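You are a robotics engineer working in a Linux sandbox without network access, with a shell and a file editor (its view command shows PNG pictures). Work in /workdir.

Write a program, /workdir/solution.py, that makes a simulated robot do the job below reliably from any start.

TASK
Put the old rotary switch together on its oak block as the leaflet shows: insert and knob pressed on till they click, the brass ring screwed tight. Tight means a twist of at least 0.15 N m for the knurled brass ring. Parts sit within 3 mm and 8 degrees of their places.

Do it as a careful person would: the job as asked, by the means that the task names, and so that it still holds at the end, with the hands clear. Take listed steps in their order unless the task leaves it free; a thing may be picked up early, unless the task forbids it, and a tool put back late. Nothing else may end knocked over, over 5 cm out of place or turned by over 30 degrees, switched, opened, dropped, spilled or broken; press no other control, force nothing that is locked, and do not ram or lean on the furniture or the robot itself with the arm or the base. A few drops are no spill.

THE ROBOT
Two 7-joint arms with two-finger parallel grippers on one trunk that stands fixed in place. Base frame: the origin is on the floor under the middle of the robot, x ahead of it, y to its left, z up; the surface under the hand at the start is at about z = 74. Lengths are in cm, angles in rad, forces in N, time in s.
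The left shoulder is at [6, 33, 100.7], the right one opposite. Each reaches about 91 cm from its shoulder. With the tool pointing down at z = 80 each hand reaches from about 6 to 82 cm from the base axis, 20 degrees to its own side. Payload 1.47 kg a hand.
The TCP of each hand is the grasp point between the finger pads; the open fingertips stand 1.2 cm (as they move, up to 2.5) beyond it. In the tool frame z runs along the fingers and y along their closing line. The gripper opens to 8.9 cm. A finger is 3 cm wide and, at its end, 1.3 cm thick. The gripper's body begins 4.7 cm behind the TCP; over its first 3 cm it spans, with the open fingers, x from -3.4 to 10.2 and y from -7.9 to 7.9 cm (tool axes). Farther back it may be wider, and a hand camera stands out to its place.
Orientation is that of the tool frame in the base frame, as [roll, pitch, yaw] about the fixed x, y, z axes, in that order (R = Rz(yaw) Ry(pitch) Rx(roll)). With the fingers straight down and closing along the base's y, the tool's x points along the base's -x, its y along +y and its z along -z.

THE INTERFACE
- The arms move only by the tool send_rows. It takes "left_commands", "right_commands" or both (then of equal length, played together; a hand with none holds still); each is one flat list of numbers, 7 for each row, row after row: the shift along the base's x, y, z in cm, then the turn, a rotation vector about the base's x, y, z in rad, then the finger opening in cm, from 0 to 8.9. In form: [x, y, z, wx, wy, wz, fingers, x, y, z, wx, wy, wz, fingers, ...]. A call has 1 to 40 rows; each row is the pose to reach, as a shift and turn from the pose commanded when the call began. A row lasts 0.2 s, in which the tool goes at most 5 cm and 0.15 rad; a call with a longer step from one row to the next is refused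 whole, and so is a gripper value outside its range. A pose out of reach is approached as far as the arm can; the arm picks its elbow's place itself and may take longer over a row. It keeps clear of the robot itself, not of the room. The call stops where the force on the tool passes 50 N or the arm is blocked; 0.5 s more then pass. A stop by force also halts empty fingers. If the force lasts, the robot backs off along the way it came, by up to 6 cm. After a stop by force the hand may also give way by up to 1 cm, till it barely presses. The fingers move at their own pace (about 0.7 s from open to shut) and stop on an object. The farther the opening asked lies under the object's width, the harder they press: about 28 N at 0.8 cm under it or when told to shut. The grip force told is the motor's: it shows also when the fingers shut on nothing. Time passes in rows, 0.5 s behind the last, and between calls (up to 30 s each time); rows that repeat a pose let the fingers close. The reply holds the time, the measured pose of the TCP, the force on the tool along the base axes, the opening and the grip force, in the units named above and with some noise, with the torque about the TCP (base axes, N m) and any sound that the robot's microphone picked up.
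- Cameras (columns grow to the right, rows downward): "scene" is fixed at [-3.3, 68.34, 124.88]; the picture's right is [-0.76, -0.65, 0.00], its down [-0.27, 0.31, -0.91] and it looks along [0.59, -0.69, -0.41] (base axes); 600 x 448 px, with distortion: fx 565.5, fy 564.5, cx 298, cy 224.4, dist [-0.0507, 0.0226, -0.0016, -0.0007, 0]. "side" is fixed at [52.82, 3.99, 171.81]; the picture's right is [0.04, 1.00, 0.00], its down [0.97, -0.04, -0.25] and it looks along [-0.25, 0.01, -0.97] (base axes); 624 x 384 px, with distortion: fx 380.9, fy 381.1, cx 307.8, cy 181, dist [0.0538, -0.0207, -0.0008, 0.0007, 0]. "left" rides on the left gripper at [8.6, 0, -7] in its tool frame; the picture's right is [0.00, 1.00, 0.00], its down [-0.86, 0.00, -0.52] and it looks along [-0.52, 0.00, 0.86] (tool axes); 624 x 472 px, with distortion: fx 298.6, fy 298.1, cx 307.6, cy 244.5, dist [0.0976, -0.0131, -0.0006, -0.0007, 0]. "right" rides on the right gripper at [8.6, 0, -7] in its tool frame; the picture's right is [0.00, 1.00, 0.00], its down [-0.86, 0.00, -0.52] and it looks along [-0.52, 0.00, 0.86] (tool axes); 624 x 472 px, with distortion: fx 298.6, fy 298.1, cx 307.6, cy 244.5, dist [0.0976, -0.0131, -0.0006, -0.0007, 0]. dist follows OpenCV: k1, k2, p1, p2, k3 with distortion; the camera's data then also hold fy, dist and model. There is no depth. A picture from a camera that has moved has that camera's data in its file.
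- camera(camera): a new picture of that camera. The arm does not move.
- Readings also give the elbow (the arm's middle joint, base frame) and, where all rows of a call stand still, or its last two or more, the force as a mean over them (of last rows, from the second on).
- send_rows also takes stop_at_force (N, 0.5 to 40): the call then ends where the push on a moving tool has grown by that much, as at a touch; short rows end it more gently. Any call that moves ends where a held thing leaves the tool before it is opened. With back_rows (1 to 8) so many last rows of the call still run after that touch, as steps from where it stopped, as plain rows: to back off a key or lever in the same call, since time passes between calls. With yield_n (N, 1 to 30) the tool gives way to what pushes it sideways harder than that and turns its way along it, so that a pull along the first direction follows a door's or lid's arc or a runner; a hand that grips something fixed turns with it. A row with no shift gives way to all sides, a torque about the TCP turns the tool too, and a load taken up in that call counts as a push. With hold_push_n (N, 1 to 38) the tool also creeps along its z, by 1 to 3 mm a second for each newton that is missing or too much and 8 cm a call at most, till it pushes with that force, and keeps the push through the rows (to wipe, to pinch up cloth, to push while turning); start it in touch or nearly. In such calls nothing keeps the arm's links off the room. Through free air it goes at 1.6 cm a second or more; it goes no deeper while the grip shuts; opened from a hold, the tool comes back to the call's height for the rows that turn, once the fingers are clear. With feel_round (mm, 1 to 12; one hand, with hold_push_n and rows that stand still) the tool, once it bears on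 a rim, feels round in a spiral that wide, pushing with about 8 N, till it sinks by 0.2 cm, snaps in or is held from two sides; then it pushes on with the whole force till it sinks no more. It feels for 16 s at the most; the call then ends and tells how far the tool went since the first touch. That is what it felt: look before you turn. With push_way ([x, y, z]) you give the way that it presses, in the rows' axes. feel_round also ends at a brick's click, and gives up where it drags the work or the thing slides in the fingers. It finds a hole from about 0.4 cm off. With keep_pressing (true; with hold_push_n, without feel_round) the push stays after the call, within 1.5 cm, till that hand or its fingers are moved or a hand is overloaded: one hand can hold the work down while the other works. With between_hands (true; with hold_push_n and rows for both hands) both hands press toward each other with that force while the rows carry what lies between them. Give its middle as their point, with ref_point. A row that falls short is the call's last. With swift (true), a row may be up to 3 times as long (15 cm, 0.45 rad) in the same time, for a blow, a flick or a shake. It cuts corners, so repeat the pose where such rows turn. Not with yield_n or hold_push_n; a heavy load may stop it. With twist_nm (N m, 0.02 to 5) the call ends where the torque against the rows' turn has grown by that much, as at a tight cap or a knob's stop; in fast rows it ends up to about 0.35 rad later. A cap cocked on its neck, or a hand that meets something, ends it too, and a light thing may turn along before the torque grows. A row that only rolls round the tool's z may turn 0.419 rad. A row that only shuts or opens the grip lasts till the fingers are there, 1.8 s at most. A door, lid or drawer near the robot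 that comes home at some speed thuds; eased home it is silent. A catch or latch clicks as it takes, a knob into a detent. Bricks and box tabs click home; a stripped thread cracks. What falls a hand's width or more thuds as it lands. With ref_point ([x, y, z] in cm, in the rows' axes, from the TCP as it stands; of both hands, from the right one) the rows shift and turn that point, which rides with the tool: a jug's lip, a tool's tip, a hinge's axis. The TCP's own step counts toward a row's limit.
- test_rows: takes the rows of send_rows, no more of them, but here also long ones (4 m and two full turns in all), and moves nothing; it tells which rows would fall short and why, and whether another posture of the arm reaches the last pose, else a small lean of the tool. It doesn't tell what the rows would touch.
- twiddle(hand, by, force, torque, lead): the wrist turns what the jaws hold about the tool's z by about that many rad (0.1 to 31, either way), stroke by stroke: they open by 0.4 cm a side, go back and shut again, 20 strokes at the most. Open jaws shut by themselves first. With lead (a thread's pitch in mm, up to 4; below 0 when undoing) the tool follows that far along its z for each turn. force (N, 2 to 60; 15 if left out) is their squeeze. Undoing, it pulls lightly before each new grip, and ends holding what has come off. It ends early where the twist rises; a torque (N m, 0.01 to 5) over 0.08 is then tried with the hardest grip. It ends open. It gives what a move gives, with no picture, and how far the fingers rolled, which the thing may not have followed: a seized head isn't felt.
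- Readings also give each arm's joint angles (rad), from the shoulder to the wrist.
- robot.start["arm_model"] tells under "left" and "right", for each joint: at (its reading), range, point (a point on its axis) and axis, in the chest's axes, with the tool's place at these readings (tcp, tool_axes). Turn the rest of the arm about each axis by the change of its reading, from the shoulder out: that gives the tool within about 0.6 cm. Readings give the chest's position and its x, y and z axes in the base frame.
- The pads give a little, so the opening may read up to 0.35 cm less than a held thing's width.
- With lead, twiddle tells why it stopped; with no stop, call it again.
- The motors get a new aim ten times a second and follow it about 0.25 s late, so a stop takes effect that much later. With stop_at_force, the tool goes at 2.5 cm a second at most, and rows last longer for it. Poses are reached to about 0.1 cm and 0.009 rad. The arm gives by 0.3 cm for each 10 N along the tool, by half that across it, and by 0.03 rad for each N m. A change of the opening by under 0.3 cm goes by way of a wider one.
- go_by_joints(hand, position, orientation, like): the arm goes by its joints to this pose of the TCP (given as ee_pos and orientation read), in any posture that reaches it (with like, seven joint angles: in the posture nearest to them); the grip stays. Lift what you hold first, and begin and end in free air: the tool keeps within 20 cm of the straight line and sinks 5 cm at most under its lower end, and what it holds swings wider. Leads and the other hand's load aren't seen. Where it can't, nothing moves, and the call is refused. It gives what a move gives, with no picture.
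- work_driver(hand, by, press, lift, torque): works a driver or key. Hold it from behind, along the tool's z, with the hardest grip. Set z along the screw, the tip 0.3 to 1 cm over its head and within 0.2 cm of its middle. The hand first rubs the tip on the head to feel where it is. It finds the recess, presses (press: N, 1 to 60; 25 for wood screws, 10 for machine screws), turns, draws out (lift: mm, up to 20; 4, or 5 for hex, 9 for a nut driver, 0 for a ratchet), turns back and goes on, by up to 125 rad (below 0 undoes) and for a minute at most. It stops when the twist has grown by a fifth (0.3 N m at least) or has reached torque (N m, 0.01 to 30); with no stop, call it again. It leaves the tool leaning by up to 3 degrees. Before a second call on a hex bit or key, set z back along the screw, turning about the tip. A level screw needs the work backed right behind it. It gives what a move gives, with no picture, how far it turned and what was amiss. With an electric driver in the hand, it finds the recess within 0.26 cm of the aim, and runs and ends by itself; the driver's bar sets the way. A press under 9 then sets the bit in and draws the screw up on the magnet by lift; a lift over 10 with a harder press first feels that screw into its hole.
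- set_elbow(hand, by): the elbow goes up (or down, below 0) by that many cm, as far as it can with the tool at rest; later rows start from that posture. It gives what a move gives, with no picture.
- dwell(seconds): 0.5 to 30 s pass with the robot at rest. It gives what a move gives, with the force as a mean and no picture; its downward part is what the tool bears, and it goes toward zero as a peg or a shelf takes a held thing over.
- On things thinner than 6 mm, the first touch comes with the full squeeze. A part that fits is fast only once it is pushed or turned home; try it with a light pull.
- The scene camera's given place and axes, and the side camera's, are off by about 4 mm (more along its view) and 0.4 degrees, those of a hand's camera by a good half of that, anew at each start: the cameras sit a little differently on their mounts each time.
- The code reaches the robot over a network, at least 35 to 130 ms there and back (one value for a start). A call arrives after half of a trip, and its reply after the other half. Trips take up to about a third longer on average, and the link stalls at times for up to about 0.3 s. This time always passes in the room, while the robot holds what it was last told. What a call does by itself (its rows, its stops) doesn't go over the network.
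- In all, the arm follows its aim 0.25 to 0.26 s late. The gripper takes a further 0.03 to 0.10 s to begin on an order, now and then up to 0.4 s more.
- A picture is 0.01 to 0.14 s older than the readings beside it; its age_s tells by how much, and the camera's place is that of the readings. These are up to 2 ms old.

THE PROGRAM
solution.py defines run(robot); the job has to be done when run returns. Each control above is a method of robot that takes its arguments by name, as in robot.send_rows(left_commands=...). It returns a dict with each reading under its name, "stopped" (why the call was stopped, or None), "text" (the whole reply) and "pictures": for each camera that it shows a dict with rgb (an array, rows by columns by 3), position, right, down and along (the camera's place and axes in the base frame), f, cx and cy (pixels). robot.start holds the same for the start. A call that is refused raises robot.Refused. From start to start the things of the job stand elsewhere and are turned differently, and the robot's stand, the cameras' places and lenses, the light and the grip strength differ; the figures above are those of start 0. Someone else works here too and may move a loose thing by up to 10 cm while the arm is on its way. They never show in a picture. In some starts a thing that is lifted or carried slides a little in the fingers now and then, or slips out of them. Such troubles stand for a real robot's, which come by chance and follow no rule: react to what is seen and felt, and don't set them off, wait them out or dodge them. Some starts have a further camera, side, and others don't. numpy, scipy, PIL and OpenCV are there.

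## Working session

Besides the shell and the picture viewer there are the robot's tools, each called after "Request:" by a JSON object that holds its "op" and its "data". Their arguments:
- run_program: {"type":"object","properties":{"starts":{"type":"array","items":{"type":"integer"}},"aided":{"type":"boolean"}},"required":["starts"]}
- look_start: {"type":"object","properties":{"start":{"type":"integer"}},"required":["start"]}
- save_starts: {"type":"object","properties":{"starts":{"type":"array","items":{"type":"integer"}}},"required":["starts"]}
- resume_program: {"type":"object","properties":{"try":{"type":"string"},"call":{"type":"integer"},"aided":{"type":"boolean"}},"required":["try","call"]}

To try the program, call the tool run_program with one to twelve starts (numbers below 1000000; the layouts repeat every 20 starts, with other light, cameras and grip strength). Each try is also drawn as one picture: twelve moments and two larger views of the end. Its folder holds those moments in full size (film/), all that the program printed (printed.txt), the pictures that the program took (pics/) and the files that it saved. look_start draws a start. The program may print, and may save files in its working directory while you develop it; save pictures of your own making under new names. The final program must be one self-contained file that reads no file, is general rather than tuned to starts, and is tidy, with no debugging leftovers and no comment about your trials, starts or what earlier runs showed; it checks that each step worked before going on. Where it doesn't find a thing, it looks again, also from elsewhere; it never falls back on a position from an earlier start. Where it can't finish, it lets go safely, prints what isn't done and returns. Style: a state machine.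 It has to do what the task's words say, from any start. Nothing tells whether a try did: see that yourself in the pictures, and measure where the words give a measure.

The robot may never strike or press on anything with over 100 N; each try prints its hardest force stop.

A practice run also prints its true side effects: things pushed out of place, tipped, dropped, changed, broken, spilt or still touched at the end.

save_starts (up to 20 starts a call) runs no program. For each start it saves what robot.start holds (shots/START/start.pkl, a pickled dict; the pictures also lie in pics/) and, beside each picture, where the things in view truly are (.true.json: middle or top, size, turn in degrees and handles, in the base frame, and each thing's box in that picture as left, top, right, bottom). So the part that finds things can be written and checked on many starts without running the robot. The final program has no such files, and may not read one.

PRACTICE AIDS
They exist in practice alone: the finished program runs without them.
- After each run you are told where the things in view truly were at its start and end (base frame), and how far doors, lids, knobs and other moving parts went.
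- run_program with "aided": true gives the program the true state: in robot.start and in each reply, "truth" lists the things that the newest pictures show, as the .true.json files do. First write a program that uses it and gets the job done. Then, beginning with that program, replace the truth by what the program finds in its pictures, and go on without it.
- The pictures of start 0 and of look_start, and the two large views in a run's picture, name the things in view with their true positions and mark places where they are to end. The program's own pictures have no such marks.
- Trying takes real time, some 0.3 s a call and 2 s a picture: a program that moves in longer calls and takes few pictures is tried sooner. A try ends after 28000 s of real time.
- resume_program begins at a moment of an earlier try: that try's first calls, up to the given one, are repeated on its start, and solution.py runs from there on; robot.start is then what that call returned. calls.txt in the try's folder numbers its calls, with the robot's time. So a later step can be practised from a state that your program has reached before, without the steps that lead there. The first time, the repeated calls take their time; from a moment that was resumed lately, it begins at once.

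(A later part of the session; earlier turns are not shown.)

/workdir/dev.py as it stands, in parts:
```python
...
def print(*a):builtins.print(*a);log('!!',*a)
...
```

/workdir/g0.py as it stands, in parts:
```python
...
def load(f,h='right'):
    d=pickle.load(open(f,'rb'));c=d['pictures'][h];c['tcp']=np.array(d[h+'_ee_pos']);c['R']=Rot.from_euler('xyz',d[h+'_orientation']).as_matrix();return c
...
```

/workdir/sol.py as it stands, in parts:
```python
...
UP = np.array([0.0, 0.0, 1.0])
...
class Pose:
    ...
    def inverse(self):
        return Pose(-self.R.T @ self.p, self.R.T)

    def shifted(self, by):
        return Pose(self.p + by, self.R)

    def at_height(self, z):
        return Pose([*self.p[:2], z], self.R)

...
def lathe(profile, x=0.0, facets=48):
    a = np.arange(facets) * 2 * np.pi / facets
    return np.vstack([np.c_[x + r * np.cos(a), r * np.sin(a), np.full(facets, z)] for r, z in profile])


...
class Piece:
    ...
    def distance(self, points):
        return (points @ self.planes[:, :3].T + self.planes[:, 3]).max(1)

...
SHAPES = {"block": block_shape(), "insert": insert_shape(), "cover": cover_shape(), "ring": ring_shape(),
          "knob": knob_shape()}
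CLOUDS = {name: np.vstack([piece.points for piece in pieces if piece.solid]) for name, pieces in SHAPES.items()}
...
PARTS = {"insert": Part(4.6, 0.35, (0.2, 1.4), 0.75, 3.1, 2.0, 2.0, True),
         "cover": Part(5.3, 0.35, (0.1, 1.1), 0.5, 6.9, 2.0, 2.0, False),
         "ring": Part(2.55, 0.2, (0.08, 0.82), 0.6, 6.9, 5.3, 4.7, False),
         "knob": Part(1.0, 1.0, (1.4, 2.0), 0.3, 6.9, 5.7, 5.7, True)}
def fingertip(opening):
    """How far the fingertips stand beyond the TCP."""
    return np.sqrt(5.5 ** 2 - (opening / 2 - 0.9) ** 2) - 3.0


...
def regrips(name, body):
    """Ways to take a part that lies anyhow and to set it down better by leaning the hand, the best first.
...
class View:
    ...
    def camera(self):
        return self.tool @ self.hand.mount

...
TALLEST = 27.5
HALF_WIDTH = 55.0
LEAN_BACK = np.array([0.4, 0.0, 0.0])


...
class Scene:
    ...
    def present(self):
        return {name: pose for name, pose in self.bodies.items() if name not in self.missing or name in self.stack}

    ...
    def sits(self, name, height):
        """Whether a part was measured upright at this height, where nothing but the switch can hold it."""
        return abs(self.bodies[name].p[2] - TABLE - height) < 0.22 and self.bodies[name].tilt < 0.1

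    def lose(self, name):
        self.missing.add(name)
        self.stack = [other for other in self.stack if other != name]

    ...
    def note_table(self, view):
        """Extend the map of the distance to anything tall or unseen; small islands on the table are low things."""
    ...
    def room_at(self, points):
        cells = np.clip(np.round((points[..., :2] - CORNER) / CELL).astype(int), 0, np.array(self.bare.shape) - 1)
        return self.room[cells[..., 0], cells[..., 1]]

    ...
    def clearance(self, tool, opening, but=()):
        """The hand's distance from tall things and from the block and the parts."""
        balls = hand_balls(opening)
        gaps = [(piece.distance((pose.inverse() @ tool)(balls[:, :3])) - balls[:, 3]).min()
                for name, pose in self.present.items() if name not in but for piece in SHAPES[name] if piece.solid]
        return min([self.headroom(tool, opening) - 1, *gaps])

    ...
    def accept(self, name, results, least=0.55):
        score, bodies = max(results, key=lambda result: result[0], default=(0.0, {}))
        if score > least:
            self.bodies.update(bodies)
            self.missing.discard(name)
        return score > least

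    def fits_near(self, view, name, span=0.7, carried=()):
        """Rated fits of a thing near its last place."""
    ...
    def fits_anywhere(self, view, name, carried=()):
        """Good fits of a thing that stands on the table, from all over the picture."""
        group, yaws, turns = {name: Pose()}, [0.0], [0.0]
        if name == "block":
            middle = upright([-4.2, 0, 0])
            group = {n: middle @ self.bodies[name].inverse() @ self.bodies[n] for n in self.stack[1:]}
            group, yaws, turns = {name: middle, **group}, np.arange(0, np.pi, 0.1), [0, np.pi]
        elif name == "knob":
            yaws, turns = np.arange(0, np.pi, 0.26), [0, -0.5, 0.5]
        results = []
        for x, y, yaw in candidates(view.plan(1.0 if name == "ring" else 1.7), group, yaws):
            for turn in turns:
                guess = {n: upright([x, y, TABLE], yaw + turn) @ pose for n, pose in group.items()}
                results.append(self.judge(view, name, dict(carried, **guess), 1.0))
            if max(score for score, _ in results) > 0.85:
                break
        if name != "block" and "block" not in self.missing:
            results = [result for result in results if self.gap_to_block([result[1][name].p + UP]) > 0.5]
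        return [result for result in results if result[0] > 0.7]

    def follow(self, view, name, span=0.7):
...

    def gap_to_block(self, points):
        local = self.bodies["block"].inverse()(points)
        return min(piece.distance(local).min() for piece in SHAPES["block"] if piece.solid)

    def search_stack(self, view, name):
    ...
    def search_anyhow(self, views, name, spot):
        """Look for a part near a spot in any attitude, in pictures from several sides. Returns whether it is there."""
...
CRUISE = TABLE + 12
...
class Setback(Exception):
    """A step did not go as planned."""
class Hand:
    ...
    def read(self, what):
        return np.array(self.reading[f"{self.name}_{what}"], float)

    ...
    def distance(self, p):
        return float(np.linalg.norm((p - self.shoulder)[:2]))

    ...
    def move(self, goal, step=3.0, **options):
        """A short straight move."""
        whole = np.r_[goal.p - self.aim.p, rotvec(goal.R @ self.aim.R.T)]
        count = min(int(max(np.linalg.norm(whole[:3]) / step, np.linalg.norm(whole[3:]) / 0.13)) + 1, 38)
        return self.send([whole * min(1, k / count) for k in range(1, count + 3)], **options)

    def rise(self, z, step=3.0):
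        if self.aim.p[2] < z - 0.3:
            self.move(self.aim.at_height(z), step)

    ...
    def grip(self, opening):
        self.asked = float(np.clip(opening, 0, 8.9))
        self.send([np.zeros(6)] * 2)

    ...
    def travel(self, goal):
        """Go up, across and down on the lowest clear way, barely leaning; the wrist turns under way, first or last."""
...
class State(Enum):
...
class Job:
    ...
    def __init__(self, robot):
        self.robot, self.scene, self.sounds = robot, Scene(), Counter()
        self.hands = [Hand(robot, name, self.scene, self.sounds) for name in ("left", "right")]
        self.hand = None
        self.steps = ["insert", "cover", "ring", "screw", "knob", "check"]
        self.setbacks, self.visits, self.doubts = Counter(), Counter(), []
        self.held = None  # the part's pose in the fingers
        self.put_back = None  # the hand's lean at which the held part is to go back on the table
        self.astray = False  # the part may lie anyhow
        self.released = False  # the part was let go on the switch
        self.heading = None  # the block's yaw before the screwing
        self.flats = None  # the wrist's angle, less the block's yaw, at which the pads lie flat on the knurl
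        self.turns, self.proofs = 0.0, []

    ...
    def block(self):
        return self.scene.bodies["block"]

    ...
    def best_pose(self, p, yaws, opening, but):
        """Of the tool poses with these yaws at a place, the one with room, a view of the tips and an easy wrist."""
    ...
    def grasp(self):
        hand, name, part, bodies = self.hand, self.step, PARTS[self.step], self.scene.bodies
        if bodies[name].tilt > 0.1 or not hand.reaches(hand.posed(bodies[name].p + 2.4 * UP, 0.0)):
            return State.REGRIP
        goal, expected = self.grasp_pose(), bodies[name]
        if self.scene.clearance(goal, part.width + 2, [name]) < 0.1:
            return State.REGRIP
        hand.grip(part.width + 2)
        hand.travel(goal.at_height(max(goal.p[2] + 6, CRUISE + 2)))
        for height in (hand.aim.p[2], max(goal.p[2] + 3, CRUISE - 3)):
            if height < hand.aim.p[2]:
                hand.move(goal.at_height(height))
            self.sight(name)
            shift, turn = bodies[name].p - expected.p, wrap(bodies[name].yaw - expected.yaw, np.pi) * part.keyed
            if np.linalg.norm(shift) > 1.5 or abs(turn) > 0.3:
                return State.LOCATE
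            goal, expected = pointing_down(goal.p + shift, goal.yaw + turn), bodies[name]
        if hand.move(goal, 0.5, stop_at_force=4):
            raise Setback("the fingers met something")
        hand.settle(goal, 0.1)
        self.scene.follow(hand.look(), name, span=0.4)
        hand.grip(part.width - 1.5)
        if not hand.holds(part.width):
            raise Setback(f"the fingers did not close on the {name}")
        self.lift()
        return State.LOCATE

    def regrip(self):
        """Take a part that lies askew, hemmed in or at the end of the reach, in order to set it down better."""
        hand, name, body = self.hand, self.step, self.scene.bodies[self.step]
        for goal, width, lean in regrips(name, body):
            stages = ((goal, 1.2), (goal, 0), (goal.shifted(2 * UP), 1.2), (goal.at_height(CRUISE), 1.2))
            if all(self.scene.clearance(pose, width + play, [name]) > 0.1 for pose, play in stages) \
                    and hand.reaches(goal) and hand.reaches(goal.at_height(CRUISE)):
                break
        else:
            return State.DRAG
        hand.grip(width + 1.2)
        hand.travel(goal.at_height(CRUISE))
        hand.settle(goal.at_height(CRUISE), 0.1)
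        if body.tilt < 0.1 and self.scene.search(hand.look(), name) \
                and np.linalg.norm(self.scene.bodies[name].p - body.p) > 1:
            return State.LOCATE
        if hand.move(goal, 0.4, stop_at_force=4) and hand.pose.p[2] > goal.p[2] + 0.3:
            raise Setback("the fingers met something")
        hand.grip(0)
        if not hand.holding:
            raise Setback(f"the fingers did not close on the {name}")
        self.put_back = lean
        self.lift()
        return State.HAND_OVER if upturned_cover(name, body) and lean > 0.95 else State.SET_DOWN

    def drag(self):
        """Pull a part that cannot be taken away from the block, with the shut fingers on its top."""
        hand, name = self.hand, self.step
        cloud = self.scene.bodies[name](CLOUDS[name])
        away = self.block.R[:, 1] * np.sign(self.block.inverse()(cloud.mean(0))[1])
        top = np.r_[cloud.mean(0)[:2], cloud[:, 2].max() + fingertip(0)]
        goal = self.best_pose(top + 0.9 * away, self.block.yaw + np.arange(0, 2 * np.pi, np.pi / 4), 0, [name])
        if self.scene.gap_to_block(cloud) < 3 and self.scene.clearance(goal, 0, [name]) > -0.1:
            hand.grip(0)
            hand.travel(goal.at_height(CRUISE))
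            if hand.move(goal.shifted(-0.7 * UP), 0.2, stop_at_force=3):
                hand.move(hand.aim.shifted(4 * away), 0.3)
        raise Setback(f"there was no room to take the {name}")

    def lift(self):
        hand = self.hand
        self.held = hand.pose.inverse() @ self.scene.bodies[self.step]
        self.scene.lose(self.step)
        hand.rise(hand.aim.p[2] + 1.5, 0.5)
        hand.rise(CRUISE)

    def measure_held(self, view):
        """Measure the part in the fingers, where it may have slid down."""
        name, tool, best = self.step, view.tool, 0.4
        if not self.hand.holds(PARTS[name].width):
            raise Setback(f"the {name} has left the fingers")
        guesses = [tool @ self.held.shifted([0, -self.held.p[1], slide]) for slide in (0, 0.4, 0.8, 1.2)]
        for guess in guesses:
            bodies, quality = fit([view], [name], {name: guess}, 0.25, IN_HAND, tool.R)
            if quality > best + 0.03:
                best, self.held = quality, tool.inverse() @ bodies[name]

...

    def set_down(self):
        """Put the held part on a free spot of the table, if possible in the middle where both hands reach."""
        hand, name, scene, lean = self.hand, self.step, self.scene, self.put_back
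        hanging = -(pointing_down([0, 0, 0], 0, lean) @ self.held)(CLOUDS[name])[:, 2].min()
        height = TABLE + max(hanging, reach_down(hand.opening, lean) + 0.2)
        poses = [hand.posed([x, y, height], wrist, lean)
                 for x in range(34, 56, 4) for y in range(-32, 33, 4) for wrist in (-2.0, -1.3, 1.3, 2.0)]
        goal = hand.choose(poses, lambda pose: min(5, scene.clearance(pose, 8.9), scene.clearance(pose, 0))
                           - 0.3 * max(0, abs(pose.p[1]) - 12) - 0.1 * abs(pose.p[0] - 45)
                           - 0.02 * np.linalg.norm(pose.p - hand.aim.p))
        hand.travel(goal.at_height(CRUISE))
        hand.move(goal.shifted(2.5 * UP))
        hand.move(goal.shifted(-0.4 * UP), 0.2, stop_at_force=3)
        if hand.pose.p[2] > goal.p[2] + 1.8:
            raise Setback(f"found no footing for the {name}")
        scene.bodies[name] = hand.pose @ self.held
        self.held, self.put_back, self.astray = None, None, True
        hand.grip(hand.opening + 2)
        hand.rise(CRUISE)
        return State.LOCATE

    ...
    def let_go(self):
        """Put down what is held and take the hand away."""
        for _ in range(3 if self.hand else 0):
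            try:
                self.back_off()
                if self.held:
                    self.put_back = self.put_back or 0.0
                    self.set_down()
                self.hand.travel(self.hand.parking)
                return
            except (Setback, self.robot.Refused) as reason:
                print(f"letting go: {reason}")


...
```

View /workdir/tmp/g.png

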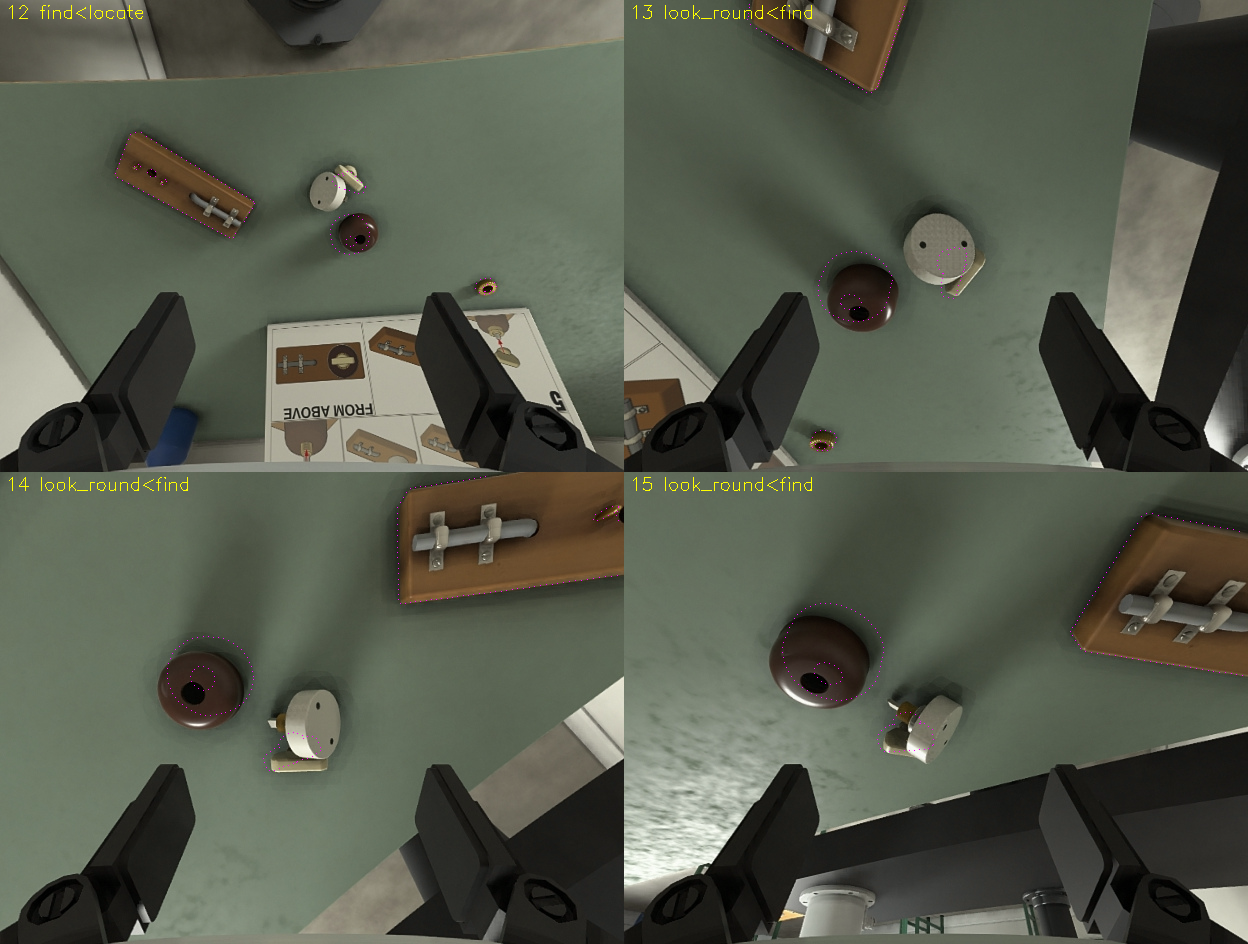

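```bash
cd /workdir && python - <<'E'
import re
def sub(f,a,b,n=1):
    s=open(f).read();assert s.count(a)>=1,(f,a)
    if n==1: assert s.count(a)==1,(f,a,s.count(a))
    open(f,'w').write(s.replace(a,b))
C='src/c_scene.py';J='src/e_job.py'
sub(C,'''    def gap_to_block(self, points):
        local = self.bodies["block"].inverse()(points)
        return min(piece.distance(local).min() for piece in SHAPES["block"] if piece.solid)
''','''    def review(self, views, name):
        """Measure anew the loose parts round one that fell, since it may have pushed them."""
        for other, pose in self.present.items():
            if other not in self.stack + [name] and np.linalg.norm(pose.p - self.bodies[name].p) < 10:
                self.accept(other, [result for view in views
                                    for result in self.fits_near(view, other) + self.fits_anywhere(view, other)], 0.7)

    def gap(self, points, names=("block",)):
        """How far these points are from the named things."""
        return min(piece.distance(self.bodies[name].inverse()(points)).min()
                   for name in names for piece in SHAPES[name] if piece.solid)
''')
sub(C,'self.gap_to_block(','self.gap(',0)
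sub(C,'''        return [result for result in results if result[0] > 0.7]
''','''        return [(score, bodies) for score, bodies in results
                if score > 0.7 and np.linalg.norm(bodies[name].p - view.camera.p) < SIGHT]
''')
sub(C,'''HALF_WIDTH = 55.0
''','''HALF_WIDTH = 55.0
SIGHT = 65.0
''')
sub(C,'''"""Good fits of a thing that stands on the table, from all over the picture."""''','''"""Good fits of a thing that stands on the table, from all over the picture but for what is too far to tell."""''')
sub(J,'''                        self.astray = False

    def within_reach''','''                        scene.review(views, name)
                        self.astray = False

    def within_reach''')
sub(J,'''        self.heading = None  # the block's yaw''','''        self.barred = []  # the tool poses on the way to which the fingers met something
        self.heading = None  # the block's yaw''')
sub(J,'''        self.released = False
        return State.LOCATE if self.steps''','''        self.released, self.barred = False, []
        return State.LOCATE if self.steps''')
sub(J,'''        hand, name, part, bodies = self.hand, self.step, PARTS[self.step], self.scene.bodies
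        if bodies''','''        hand, name, part, bodies = self.hand, self.step, PARTS[self.step], self.scene.bodies
        if not part.keyed and self.scene.sits(name, part.rest):
            self.released = True
            return State.INSPECT
        if bodies''')
sub(J,'''            if all(self.scene.clearance(pose, width + play, [name]) > 0.1 for pose, play in stages) \\
''','''            alike = [np.linalg.norm(goal.p - bad.p) < 3 and abs(goal.R[:, 1] @ bad.R[:, 1]) > 0.95 for bad in self.barred]
            if sum(alike) < 2 and all(self.scene.clearance(pose, width + play, [name]) > 0.1 for pose, play in stages) \\
''')
sub(J,'''hand.pose.p[2] > goal.p[2] + 0.3:
            raise''','''hand.pose.p[2] > goal.p[2] + 0.3:
            self.barred.append(goal)
            raise''')
s=open(J).read();a=s.index('    def drag(self):');b=s.index('    def measure_held')
s=s[:a]+'''    def drag(self):
        """Pull a part that is hemmed in toward free room, with the shut fingers on its top."""
        hand, name, scene = self.hand, self.step, self.scene
        cloud, others = scene.bodies[name](CLOUDS[name]), set(scene.present) - {name}

        def freedom(points):
            return min(scene.gap(points, others), scene.room_at(points).min(), points[:, 0].min() - 22)

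        away = max(lathe([(1, 0)], facets=16), key=lambda way: sum(freedom(cloud + k * way) for k in (1, 2, 4)))
        top = np.r_[cloud.mean(0)[:2], cloud[:, 2].max() + fingertip(0)]
        goal = self.best_pose(top + 0.9 * away, self.block.yaw + np.arange(0, 2 * np.pi, np.pi / 4), 0, [name])
        if scene.gap(cloud, others) < 3 and scene.clearance(goal, 0, [name]) > -0.1:
            hand.grip(0)
            hand.travel(goal.at_height(CRUISE))
            if hand.move(goal.shifted(-0.7 * UP), 0.2, stop_at_force=3):
                hand.move(hand.aim.shifted(4 * away), 0.3)
        raise Setback(f"there was no room to take the {name}")

    def lift(self):
        """Lift the part, unless its weight tells that it is fast on the switch and brings the block along."""
        hand, start, body = self.hand, self.hand.aim, self.scene.bodies[self.step]
        self.held = hand.pose.inverse() @ body
        self.scene.lose(self.step)
        hand.rise(start.p[2] + 1.5, 0.5)
        if np.linalg.norm((body.p - self.block.p)[:2]) < 1 and hand.push < -1.8:
            hand.move(start, 0.15, stop_at_force=4)
            self.held, self.put_back, self.released = None, None, True
            raise Setback(f"the {self.step} is fast on the switch")
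        hand.rise(CRUISE)

'''+s[b:]
open(J,'w').write(s)
sub(J,'''    def set_down(self):''','''    def set_down(self, leeway=1.8):''')
sub(J,'''        hand.move(goal.shifted(2.5 * UP))
        hand.move(goal.shifted(-0.4 * UP), 0.2, stop_at_force=3)
        if hand.pose.p[2] > goal.p[2] + 1.8:''','''        if not hand.move(goal.shifted(2.5 * UP), 0.5, stop_at_force=4):
            hand.move(goal.shifted(-0.4 * UP), 0.2, stop_at_force=3)
        if hand.pose.p[2] > goal.p[2] + leeway:''')
sub(J,'''        """Put down what is held and take the hand away."""
        for _ in range(3 if self.hand else 0):''','''        """Put down what is held, at last on whatever bears it, and take the hand away."""
        for leeway in (1.8, 1.8, 8) if self.hand else ():''')
sub(J,'''                    self.set_down()
''','''                    self.set_down(leeway)
''')
E
./build.sh && python lint.py; awk 'length>120' sol.py; grep -n gap_to_block sol.py
cat > t28.py <<'E'
import sys,numpy as np,sol as M,vv,time
run='071_start408'
v,S=vv.load(run,17)
for t in range(0,18):
    try:S.note_table(vv.load(run,t)[0])
    except Exception as e:print(t,e)
views=[vv.load(run,t)[0] for t in range(13,18)]
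for w in views:w.hand=views[0].hand
print(S.search_anyhow(views,'insert',np.array([40,-2,75.5])))
print({k:np.round(b.p,2) for k,b in S.present.items()})
t=time.time();S.review(views,'insert');print(time.time()-t)
print({k:(np.round(b.p,2),round(np.degrees(b.yaw))) for k,b in S.present.items()})
name='insert';n=0
for goal,width,lean in M.regrips(name,S.bodies[name]):
    stages=((goal,1.2),(goal,0),(goal.shifted(2*M.UP),1.2),(goal.at_height(M.CRUISE),1.2))
    if all(S.clearance(p,width+pl,[name])>0.1 for p,pl in stages):
        n+=1
        if n<6:print(np.round(goal.p,2),round(np.degrees(goal.yaw)),round(goal.lean,2),round(width,2),round(lean,2))
        else:break
print(n)
cloud=S.bodies[name](M.CLOUDS[name]);others=set(S.present)-{name}
fr=lambda p:min(S.gap(p,others),S.room_at(p).min(),p[:,0].min()-22)
print(max(M.lathe([(1,0)],facets=16),key=lambda w:sum(fr(cloud+k*w) for k in(1,2,4))),S.gap(cloud,others))
E
python t28.py
```

```text
undefined set()
never read {'CHECK'}
long [1218] lines 1577
            alike = [np.linalg.norm(goal.p - bad.p) < 3 and abs(goal.R[:, 1] @ bad.R[:, 1]) > 0.95 for bad in self.barred]
True
{'insert': array([39.12, -2.82, 76.78]), 'knob': array([38.99,  0.43, 74.  ]), 'ring': array([57.47, 21.61, 74.  ]), 'block': array([ 36.21, -23.  ,  74.  ]), 'cover': array([46.71,  0.73, 74.  ])}
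7.241184234619141
{'insert': (array([39.12, -2.82, 76.78]), 9), 'knob': (array([38.17,  0.45, 74.  ]), 48), 'ring': (array([57.47, 21.61, 74.  ]), -11), 'block': (array([ 36.21, -23.  ,  74.  ]), 52), 'cover': (array([46.49,  1.96, 74.  ]), 11)}
[39.57 -2.07 78.37] -102 -0.6 4.82 1.0
[39.49 -2.42 78.08] -102 -0.5 4.82 1.1
[39.56 -1.92 78.54] -96 -0.6 4.78 1.0
[39.55 -2.03 78.38] -96 -0.6 4.78 1.0
[39.53 -2.26 78.05] -96 -0.6 4.78 1.0
6
[ 0.38268343 -0.92387953  0.        ] -0.00650139467622779
```

Request:
{"op": "run_program", "data": {"starts": [420,421,422,423,424,425,426,427], "aided": true}}

```text
start 420: the program ran to its end; ended at 1254 s after 861 calls; force stops 0; side effects: none; picture: runs/072_start420/film.png
truly, at the start (base frame, cm): oak switch block middle [35.3, 6.5, 75.5], turned -89.0 degrees; round switch cover middle [47.0, -7.0, 75.3], turned -103.0 degrees; porcelain switch insert middle [27.0, 9.2, 76.4], turned 18.0 degrees; knurled brass ring middle [42.3, 6.8, 74.4], turned -22.0 degrees; cream wing knob middle [46.7, -18.6, 75.2], turned 126.0 degrees; switch leaflet middle [70.2, 11.7, 87.3], turned -81.0 degrees
truly, at the end (base frame, cm): oak switch block middle [35.1, 6.4, 75.5], turned -92.0 degrees; round switch cover middle [35.3, 10.7, 77.4], turned -158.0 degrees; porcelain switch insert middle [35.3, 10.7, 78.5], turned 88.0 degrees; knurled brass ring middle [35.3, 10.7, 79.2], turned 71.0 degrees; cream wing knob middle [35.3, 10.7, 81.0], turned -92.0 degrees; two-hole fuse cover middle [35.0, 56.0, 75.8], turned -8.0 degrees
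insert: dropped on purpose
cover: dropped on purpose
ring: dropped on purpose
ring: the ring is fast on the switch
knob: dropped on purpose
knob: it found no way there; nothing moved
knob: it found no way there; nothing moved
knob: it found no way there; nothing moved
The switch is put together.
sounds {'heard': 2, 'snap': 2} real 1530 sim 1254.4 pics 190

start 421: the program ran to its end; ended at 707 s after 446 calls; force stops 0; side effects: none; picture: runs/072_start421/film.png
truly, at the start (base frame, cm): oak switch block middle [42.5, -4.0, 75.5], turned -29.0 degrees; round switch cover middle [41.9, -17.8, 75.3], turned -92.0 degrees; porcelain switch insert middle [38.7, 8.3, 76.4], turned -94.0 degrees; knurled brass ring middle [30.0, 0.0, 74.4], turned 71.0 degrees; cream wing knob middle [30.9, -14.9, 75.2], turned 178.0 degrees; switch leaflet middle [68.9, 8.2, 87.3], turned -94.0 degrees
truly, at the end (base frame, cm): oak switch block middle [42.1, -4.2, 75.5], turned -36.0 degrees; round switch cover middle [38.7, -1.7, 77.4], turned -170.0 degrees; porcelain switch insert middle [38.6, -1.7, 78.5], turned 144.0 degrees; knurled brass ring middle [38.6, -1.7, 79.2], turned 22.0 degrees; cream wing knob middle [38.6, -1.7, 81.0], turned 146.0 degrees; two-hole fuse cover middle [35.0, 56.0, 75.8], turned -8.0 degrees
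insert: dropped on purpose
insert: stopped in row 1 (right hand): the held thing left the tool; the commanded pose is now the measured one
insert: the insert is fast on the switch
cover: dropped on purpose
ring: dropped on purpose
ring: the ring is fast on the switch
knob: dropped on purpose
The switch is put together.
sounds {'heard': 3, 'snap': 3, 'pop': 1} real 890 sim 706.9 pics 106

start 422: the program ran to its end; ended at 1221 s after 814 calls; force stops 0; side effects: none; picture: runs/072_start422/film.png
truly, at the start (base frame, cm): oak switch block middle [51.5, 5.6, 75.5], turned 68.0 degrees; round switch cover middle [45.4, -19.7, 75.3], turned 96.0 degrees; porcelain switch insert middle [39.6, -7.5, 76.4], turned 20.0 degrees; knurled brass ring middle [50.5, 21.0, 74.4], turned -42.0 degrees; cream wing knob middle [37.7, 2.4, 75.2], turned -109.0 degrees; two-hole fuse cover middle [45.0, 46.0, 75.8], turned -8.0 degrees; porcelain fuse cap middle [59.0, 49.0, 75.6], turned 90.0 degrees
truly, at the end (base frame, cm): oak switch block middle [50.7, 3.5, 75.5], turned 69.0 degrees; round switch cover middle [49.2, -0.5, 77.4], turned -3.0 degrees; porcelain switch insert middle [49.2, -0.5, 78.5], turned -110.0 degrees; knurled brass ring middle [49.2, -0.5, 79.2], turned 44.0 degrees; cream wing knob middle [49.2, -0.5, 81.0], turned -111.0 degrees; two-hole fuse cover middle [45.0, 46.0, 75.8], turned -8.0 degrees
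insert: stopped in row 5 (left hand): the held thing left the tool; the commanded pose is now the measured one
insert: dropped on purpose
cover: dropped on purpose
ring: dropped on purpose
ring: the ring is fast on the switch
knob: dropped on purpose
The switch is put together.
sounds {'heard': 2, 'snap': 2} real 1538 sim 1221.0 pics 195

start 423: the program ran to its end; ended at 1002 s after 657 calls; force stops 0; side effects: none; picture: runs/072_start423/film.png
truly, at the start (base frame, cm): oak switch block middle [51.4, -7.1, 75.5], turned -14.0 degrees; round switch cover middle [56.9, 6.7, 75.3], turned 157.0 degrees; porcelain switch insert middle [58.6, 24.4, 76.4], turned 143.0 degrees; knurled brass ring middle [31.3, 29.7, 74.4], turned -167.0 degrees; cream wing knob middle [37.6, -15.4, 75.2], turned -56.0 degrees; switch leaflet middle [75.4, 7.6, 87.3], turned -88.0 degrees
truly, at the end (base frame, cm): oak switch block middle [51.2, -6.9, 75.5], turned -20.0 degrees; round switch cover middle [47.2, -5.5, 77.4], turned -98.0 degrees; porcelain switch insert middle [47.2, -5.5, 78.5], turned -20.0 degrees; knurled brass ring middle [47.2, -5.5, 79.2], turned -127.0 degrees; cream wing knob middle [47.2, -5.5, 81.0], turned 161.0 degrees; two-hole fuse cover middle [40.0, 56.0, 75.8], turned -8.0 degrees
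insert: dropped on purpose
cover: dropped on purpose
ring: dropped on purpose
ring: the ring is fast on the switch
knob: dropped on purpose
The switch is put together.
sounds {'heard': 2, 'snap': 2} real 1314 sim 1001.9 pics 152

start 424: the program ran to its end; ended at 1474 s after 953 calls; force stops 0; side effects: none; picture: runs/072_start424/film.png
truly, at the start (base frame, cm): oak switch block middle [53.2, -14.9, 75.5], turned -80.0 degrees; round switch cover middle [42.0, -36.2, 75.3], turned -94.0 degrees; porcelain switch insert middle [36.2, -7.8, 76.4], turned -18.0 degrees; knurled brass ring middle [36.3, 6.7, 74.4], turned 171.0 degrees; cream wing knob middle [41.4, -16.6, 75.2], turned 142.0 degrees; switch leaflet middle [72.8, -8.0, 87.3], turned -100.0 degrees
truly, at the end (base frame, cm): oak switch block middle [53.0, -15.2, 75.5], turned -88.0 degrees; round switch cover middle [52.8, -10.9, 77.4], turned -157.0 degrees; porcelain switch insert middle [52.8, -10.9, 78.5], turned -87.0 degrees; knurled brass ring middle [52.8, -10.9, 79.2], turned 113.0 degrees; cream wing knob middle [52.8, -10.9, 81.0], turned -87.0 degrees; two-hole fuse cover middle [40.0, 41.0, 75.8], turned -8.0 degrees; porcelain fuse cap middle [54.0, 44.0, 75.6], turned 90.0 degrees; slate fuse board middle [44.0, 62.0, 77.1], turned -92.0 degrees
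insert: dropped on purpose
cover: dropped on purpose
ring: stopped in row 5 (right hand): the held thing left the tool; the commanded pose is now the measured one
ring: dropped on purpose
ring: the ring slides over its thread, so it is upside down
knob: dropped on purpose
The switch is put together.
sounds {'heard': 3, 'snap': 3, 'pop': 1} real 1858 sim 1474.4 pics 220

start 425: the program ran to its end; ended at 761 s after 490 calls; force stops 0; side effects: none; picture: runs/072_start425/film.png
truly, at the start (base frame, cm): oak switch block middle [31.6, -6.4, 75.5], turned -83.0 degrees; round switch cover middle [33.4, -22.8, 75.3], turned -30.0 degrees; porcelain switch insert middle [40.5, -0.9, 76.4], turned 131.0 degrees; knurled brass ring middle [49.9, -24.6, 74.4], turned -104.0 degrees; cream wing knob middle [39.9, -10.0, 75.2], turned -92.0 degrees; switch leaflet middle [64.1, 1.0, 87.3], turned -93.0 degrees; oil can middle [85.0, -46.9, 83.3], turned -100.0 degrees
truly, at the end (base frame, cm): oak switch block middle [31.1, -6.4, 75.5], turned -90.0 degrees; round switch cover middle [31.2, -2.1, 77.4], turned -84.0 degrees; porcelain switch insert middle [31.1, -2.1, 78.5], turned 91.0 degrees; knurled brass ring middle [31.1, -2.1, 79.2], turned -119.0 degrees; cream wing knob middle [31.1, -2.1, 81.0], turned -91.0 degrees; two-hole fuse cover middle [35.0, 46.0, 75.8], turned -8.0 degrees; porcelain fuse cap middle [49.0, 49.0, 75.6], turned 90.0 degrees; slate fuse board middle [39.0, 67.0, 77.1], turned -92.0 degrees
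insert: dropped on purpose
cover: dropped on purpose
ring: dropped on purpose
knob: dropped on purpose
The switch is put together.
sounds {'heard': 3, 'snap': 3, 'pop': 1} real 1016 sim 761.0 pics 113

start 426: the program ran to its end; ended at 1327 s after 924 calls; force stops 0; side effects: none; picture: runs/072_start426/film.png
truly, at the start (base frame, cm): oak switch block middle [40.6, -6.4, 75.5], turned 101.0 degrees; round switch cover middle [44.7, -26.3, 75.3], turned -176.0 degrees; porcelain switch insert middle [52.1, 4.9, 76.4], turned 90.0 degrees; knurled brass ring middle [51.7, -17.2, 74.4], turned 51.0 degrees; cream wing knob middle [53.0, -24.1, 75.2], turned -178.0 degrees; switch leaflet middle [69.2, -21.3, 87.3], turned -83.0 degrees
truly, at the end (base frame, cm): oak switch block middle [41.0, -6.6, 75.5], turned 93.0 degrees; round switch cover middle [41.2, -10.9, 77.4], turned -23.0 degrees; porcelain switch insert middle [41.2, -10.9, 78.5], turned 93.0 degrees; knurled brass ring middle [41.2, -10.9, 79.2], turned -40.0 degrees; cream wing knob middle [41.2, -10.9, 81.0], turned 93.0 degrees; two-hole fuse cover middle [40.0, 41.0, 75.8], turned -8.0 degrees; porcelain fuse cap middle [54.0, 44.0, 75.6], turned 90.0 degrees
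insert: dropped on purpose
cover: dropped on purpose
ring: the fingers did not close on the ring
ring: dropped on purpose
ring: the ring is fast on the switch
knob: dropped on purpose
The switch is put together.
sounds {'heard': 2, 'snap': 2} real 1632 sim 1326.9 pics 230

start 427: the program ran to its end; ended at 1184 s after 806 calls; force stops 0; side effects: none; picture: runs/072_start427/film.png
truly, at the start (base frame, cm): oak switch block middle [47.7, -9.1, 75.5], turned 65.0 degrees; round switch cover middle [46.6, -24.7, 75.3], turned -19.0 degrees; porcelain switch insert middle [41.4, 6.0, 76.4], turned -90.0 degrees; knurled brass ring middle [52.1, 4.0, 74.4], turned 2.0 degrees; cream wing knob middle [31.3, -1.5, 75.2], turned -6.0 degrees; switch leaflet middle [73.2, 5.9, 87.3], turned -94.0 degrees
truly, at the end (base frame, cm): oak switch block middle [47.4, -9.0, 75.5], turned 65.0 degrees; round switch cover middle [45.6, -12.9, 77.4], turned -84.0 degrees; porcelain switch insert middle [45.6, -12.9, 78.5], turned -115.0 degrees; knurled brass ring middle [45.6, -12.9, 79.2], turned -69.0 degrees; cream wing knob middle [45.6, -12.9, 81.0], turned 65.0 degrees; two-hole fuse cover middle [40.0, 46.0, 75.8], turned -8.0 degrees; porcelain fuse cap middle [54.0, 49.0, 75.6], turned 90.0 degrees; slate fuse board middle [44.0, 67.0, 77.1], turned -92.0 degrees
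insert: dropped on purpose
cover: dropped on purpose
ring: dropped on purpose
knob: dropped on purpose
The switch is put together.
sounds {'heard': 3, 'snap': 3, 'pop': 1} real 1526 sim 1183.7 pics 188
```

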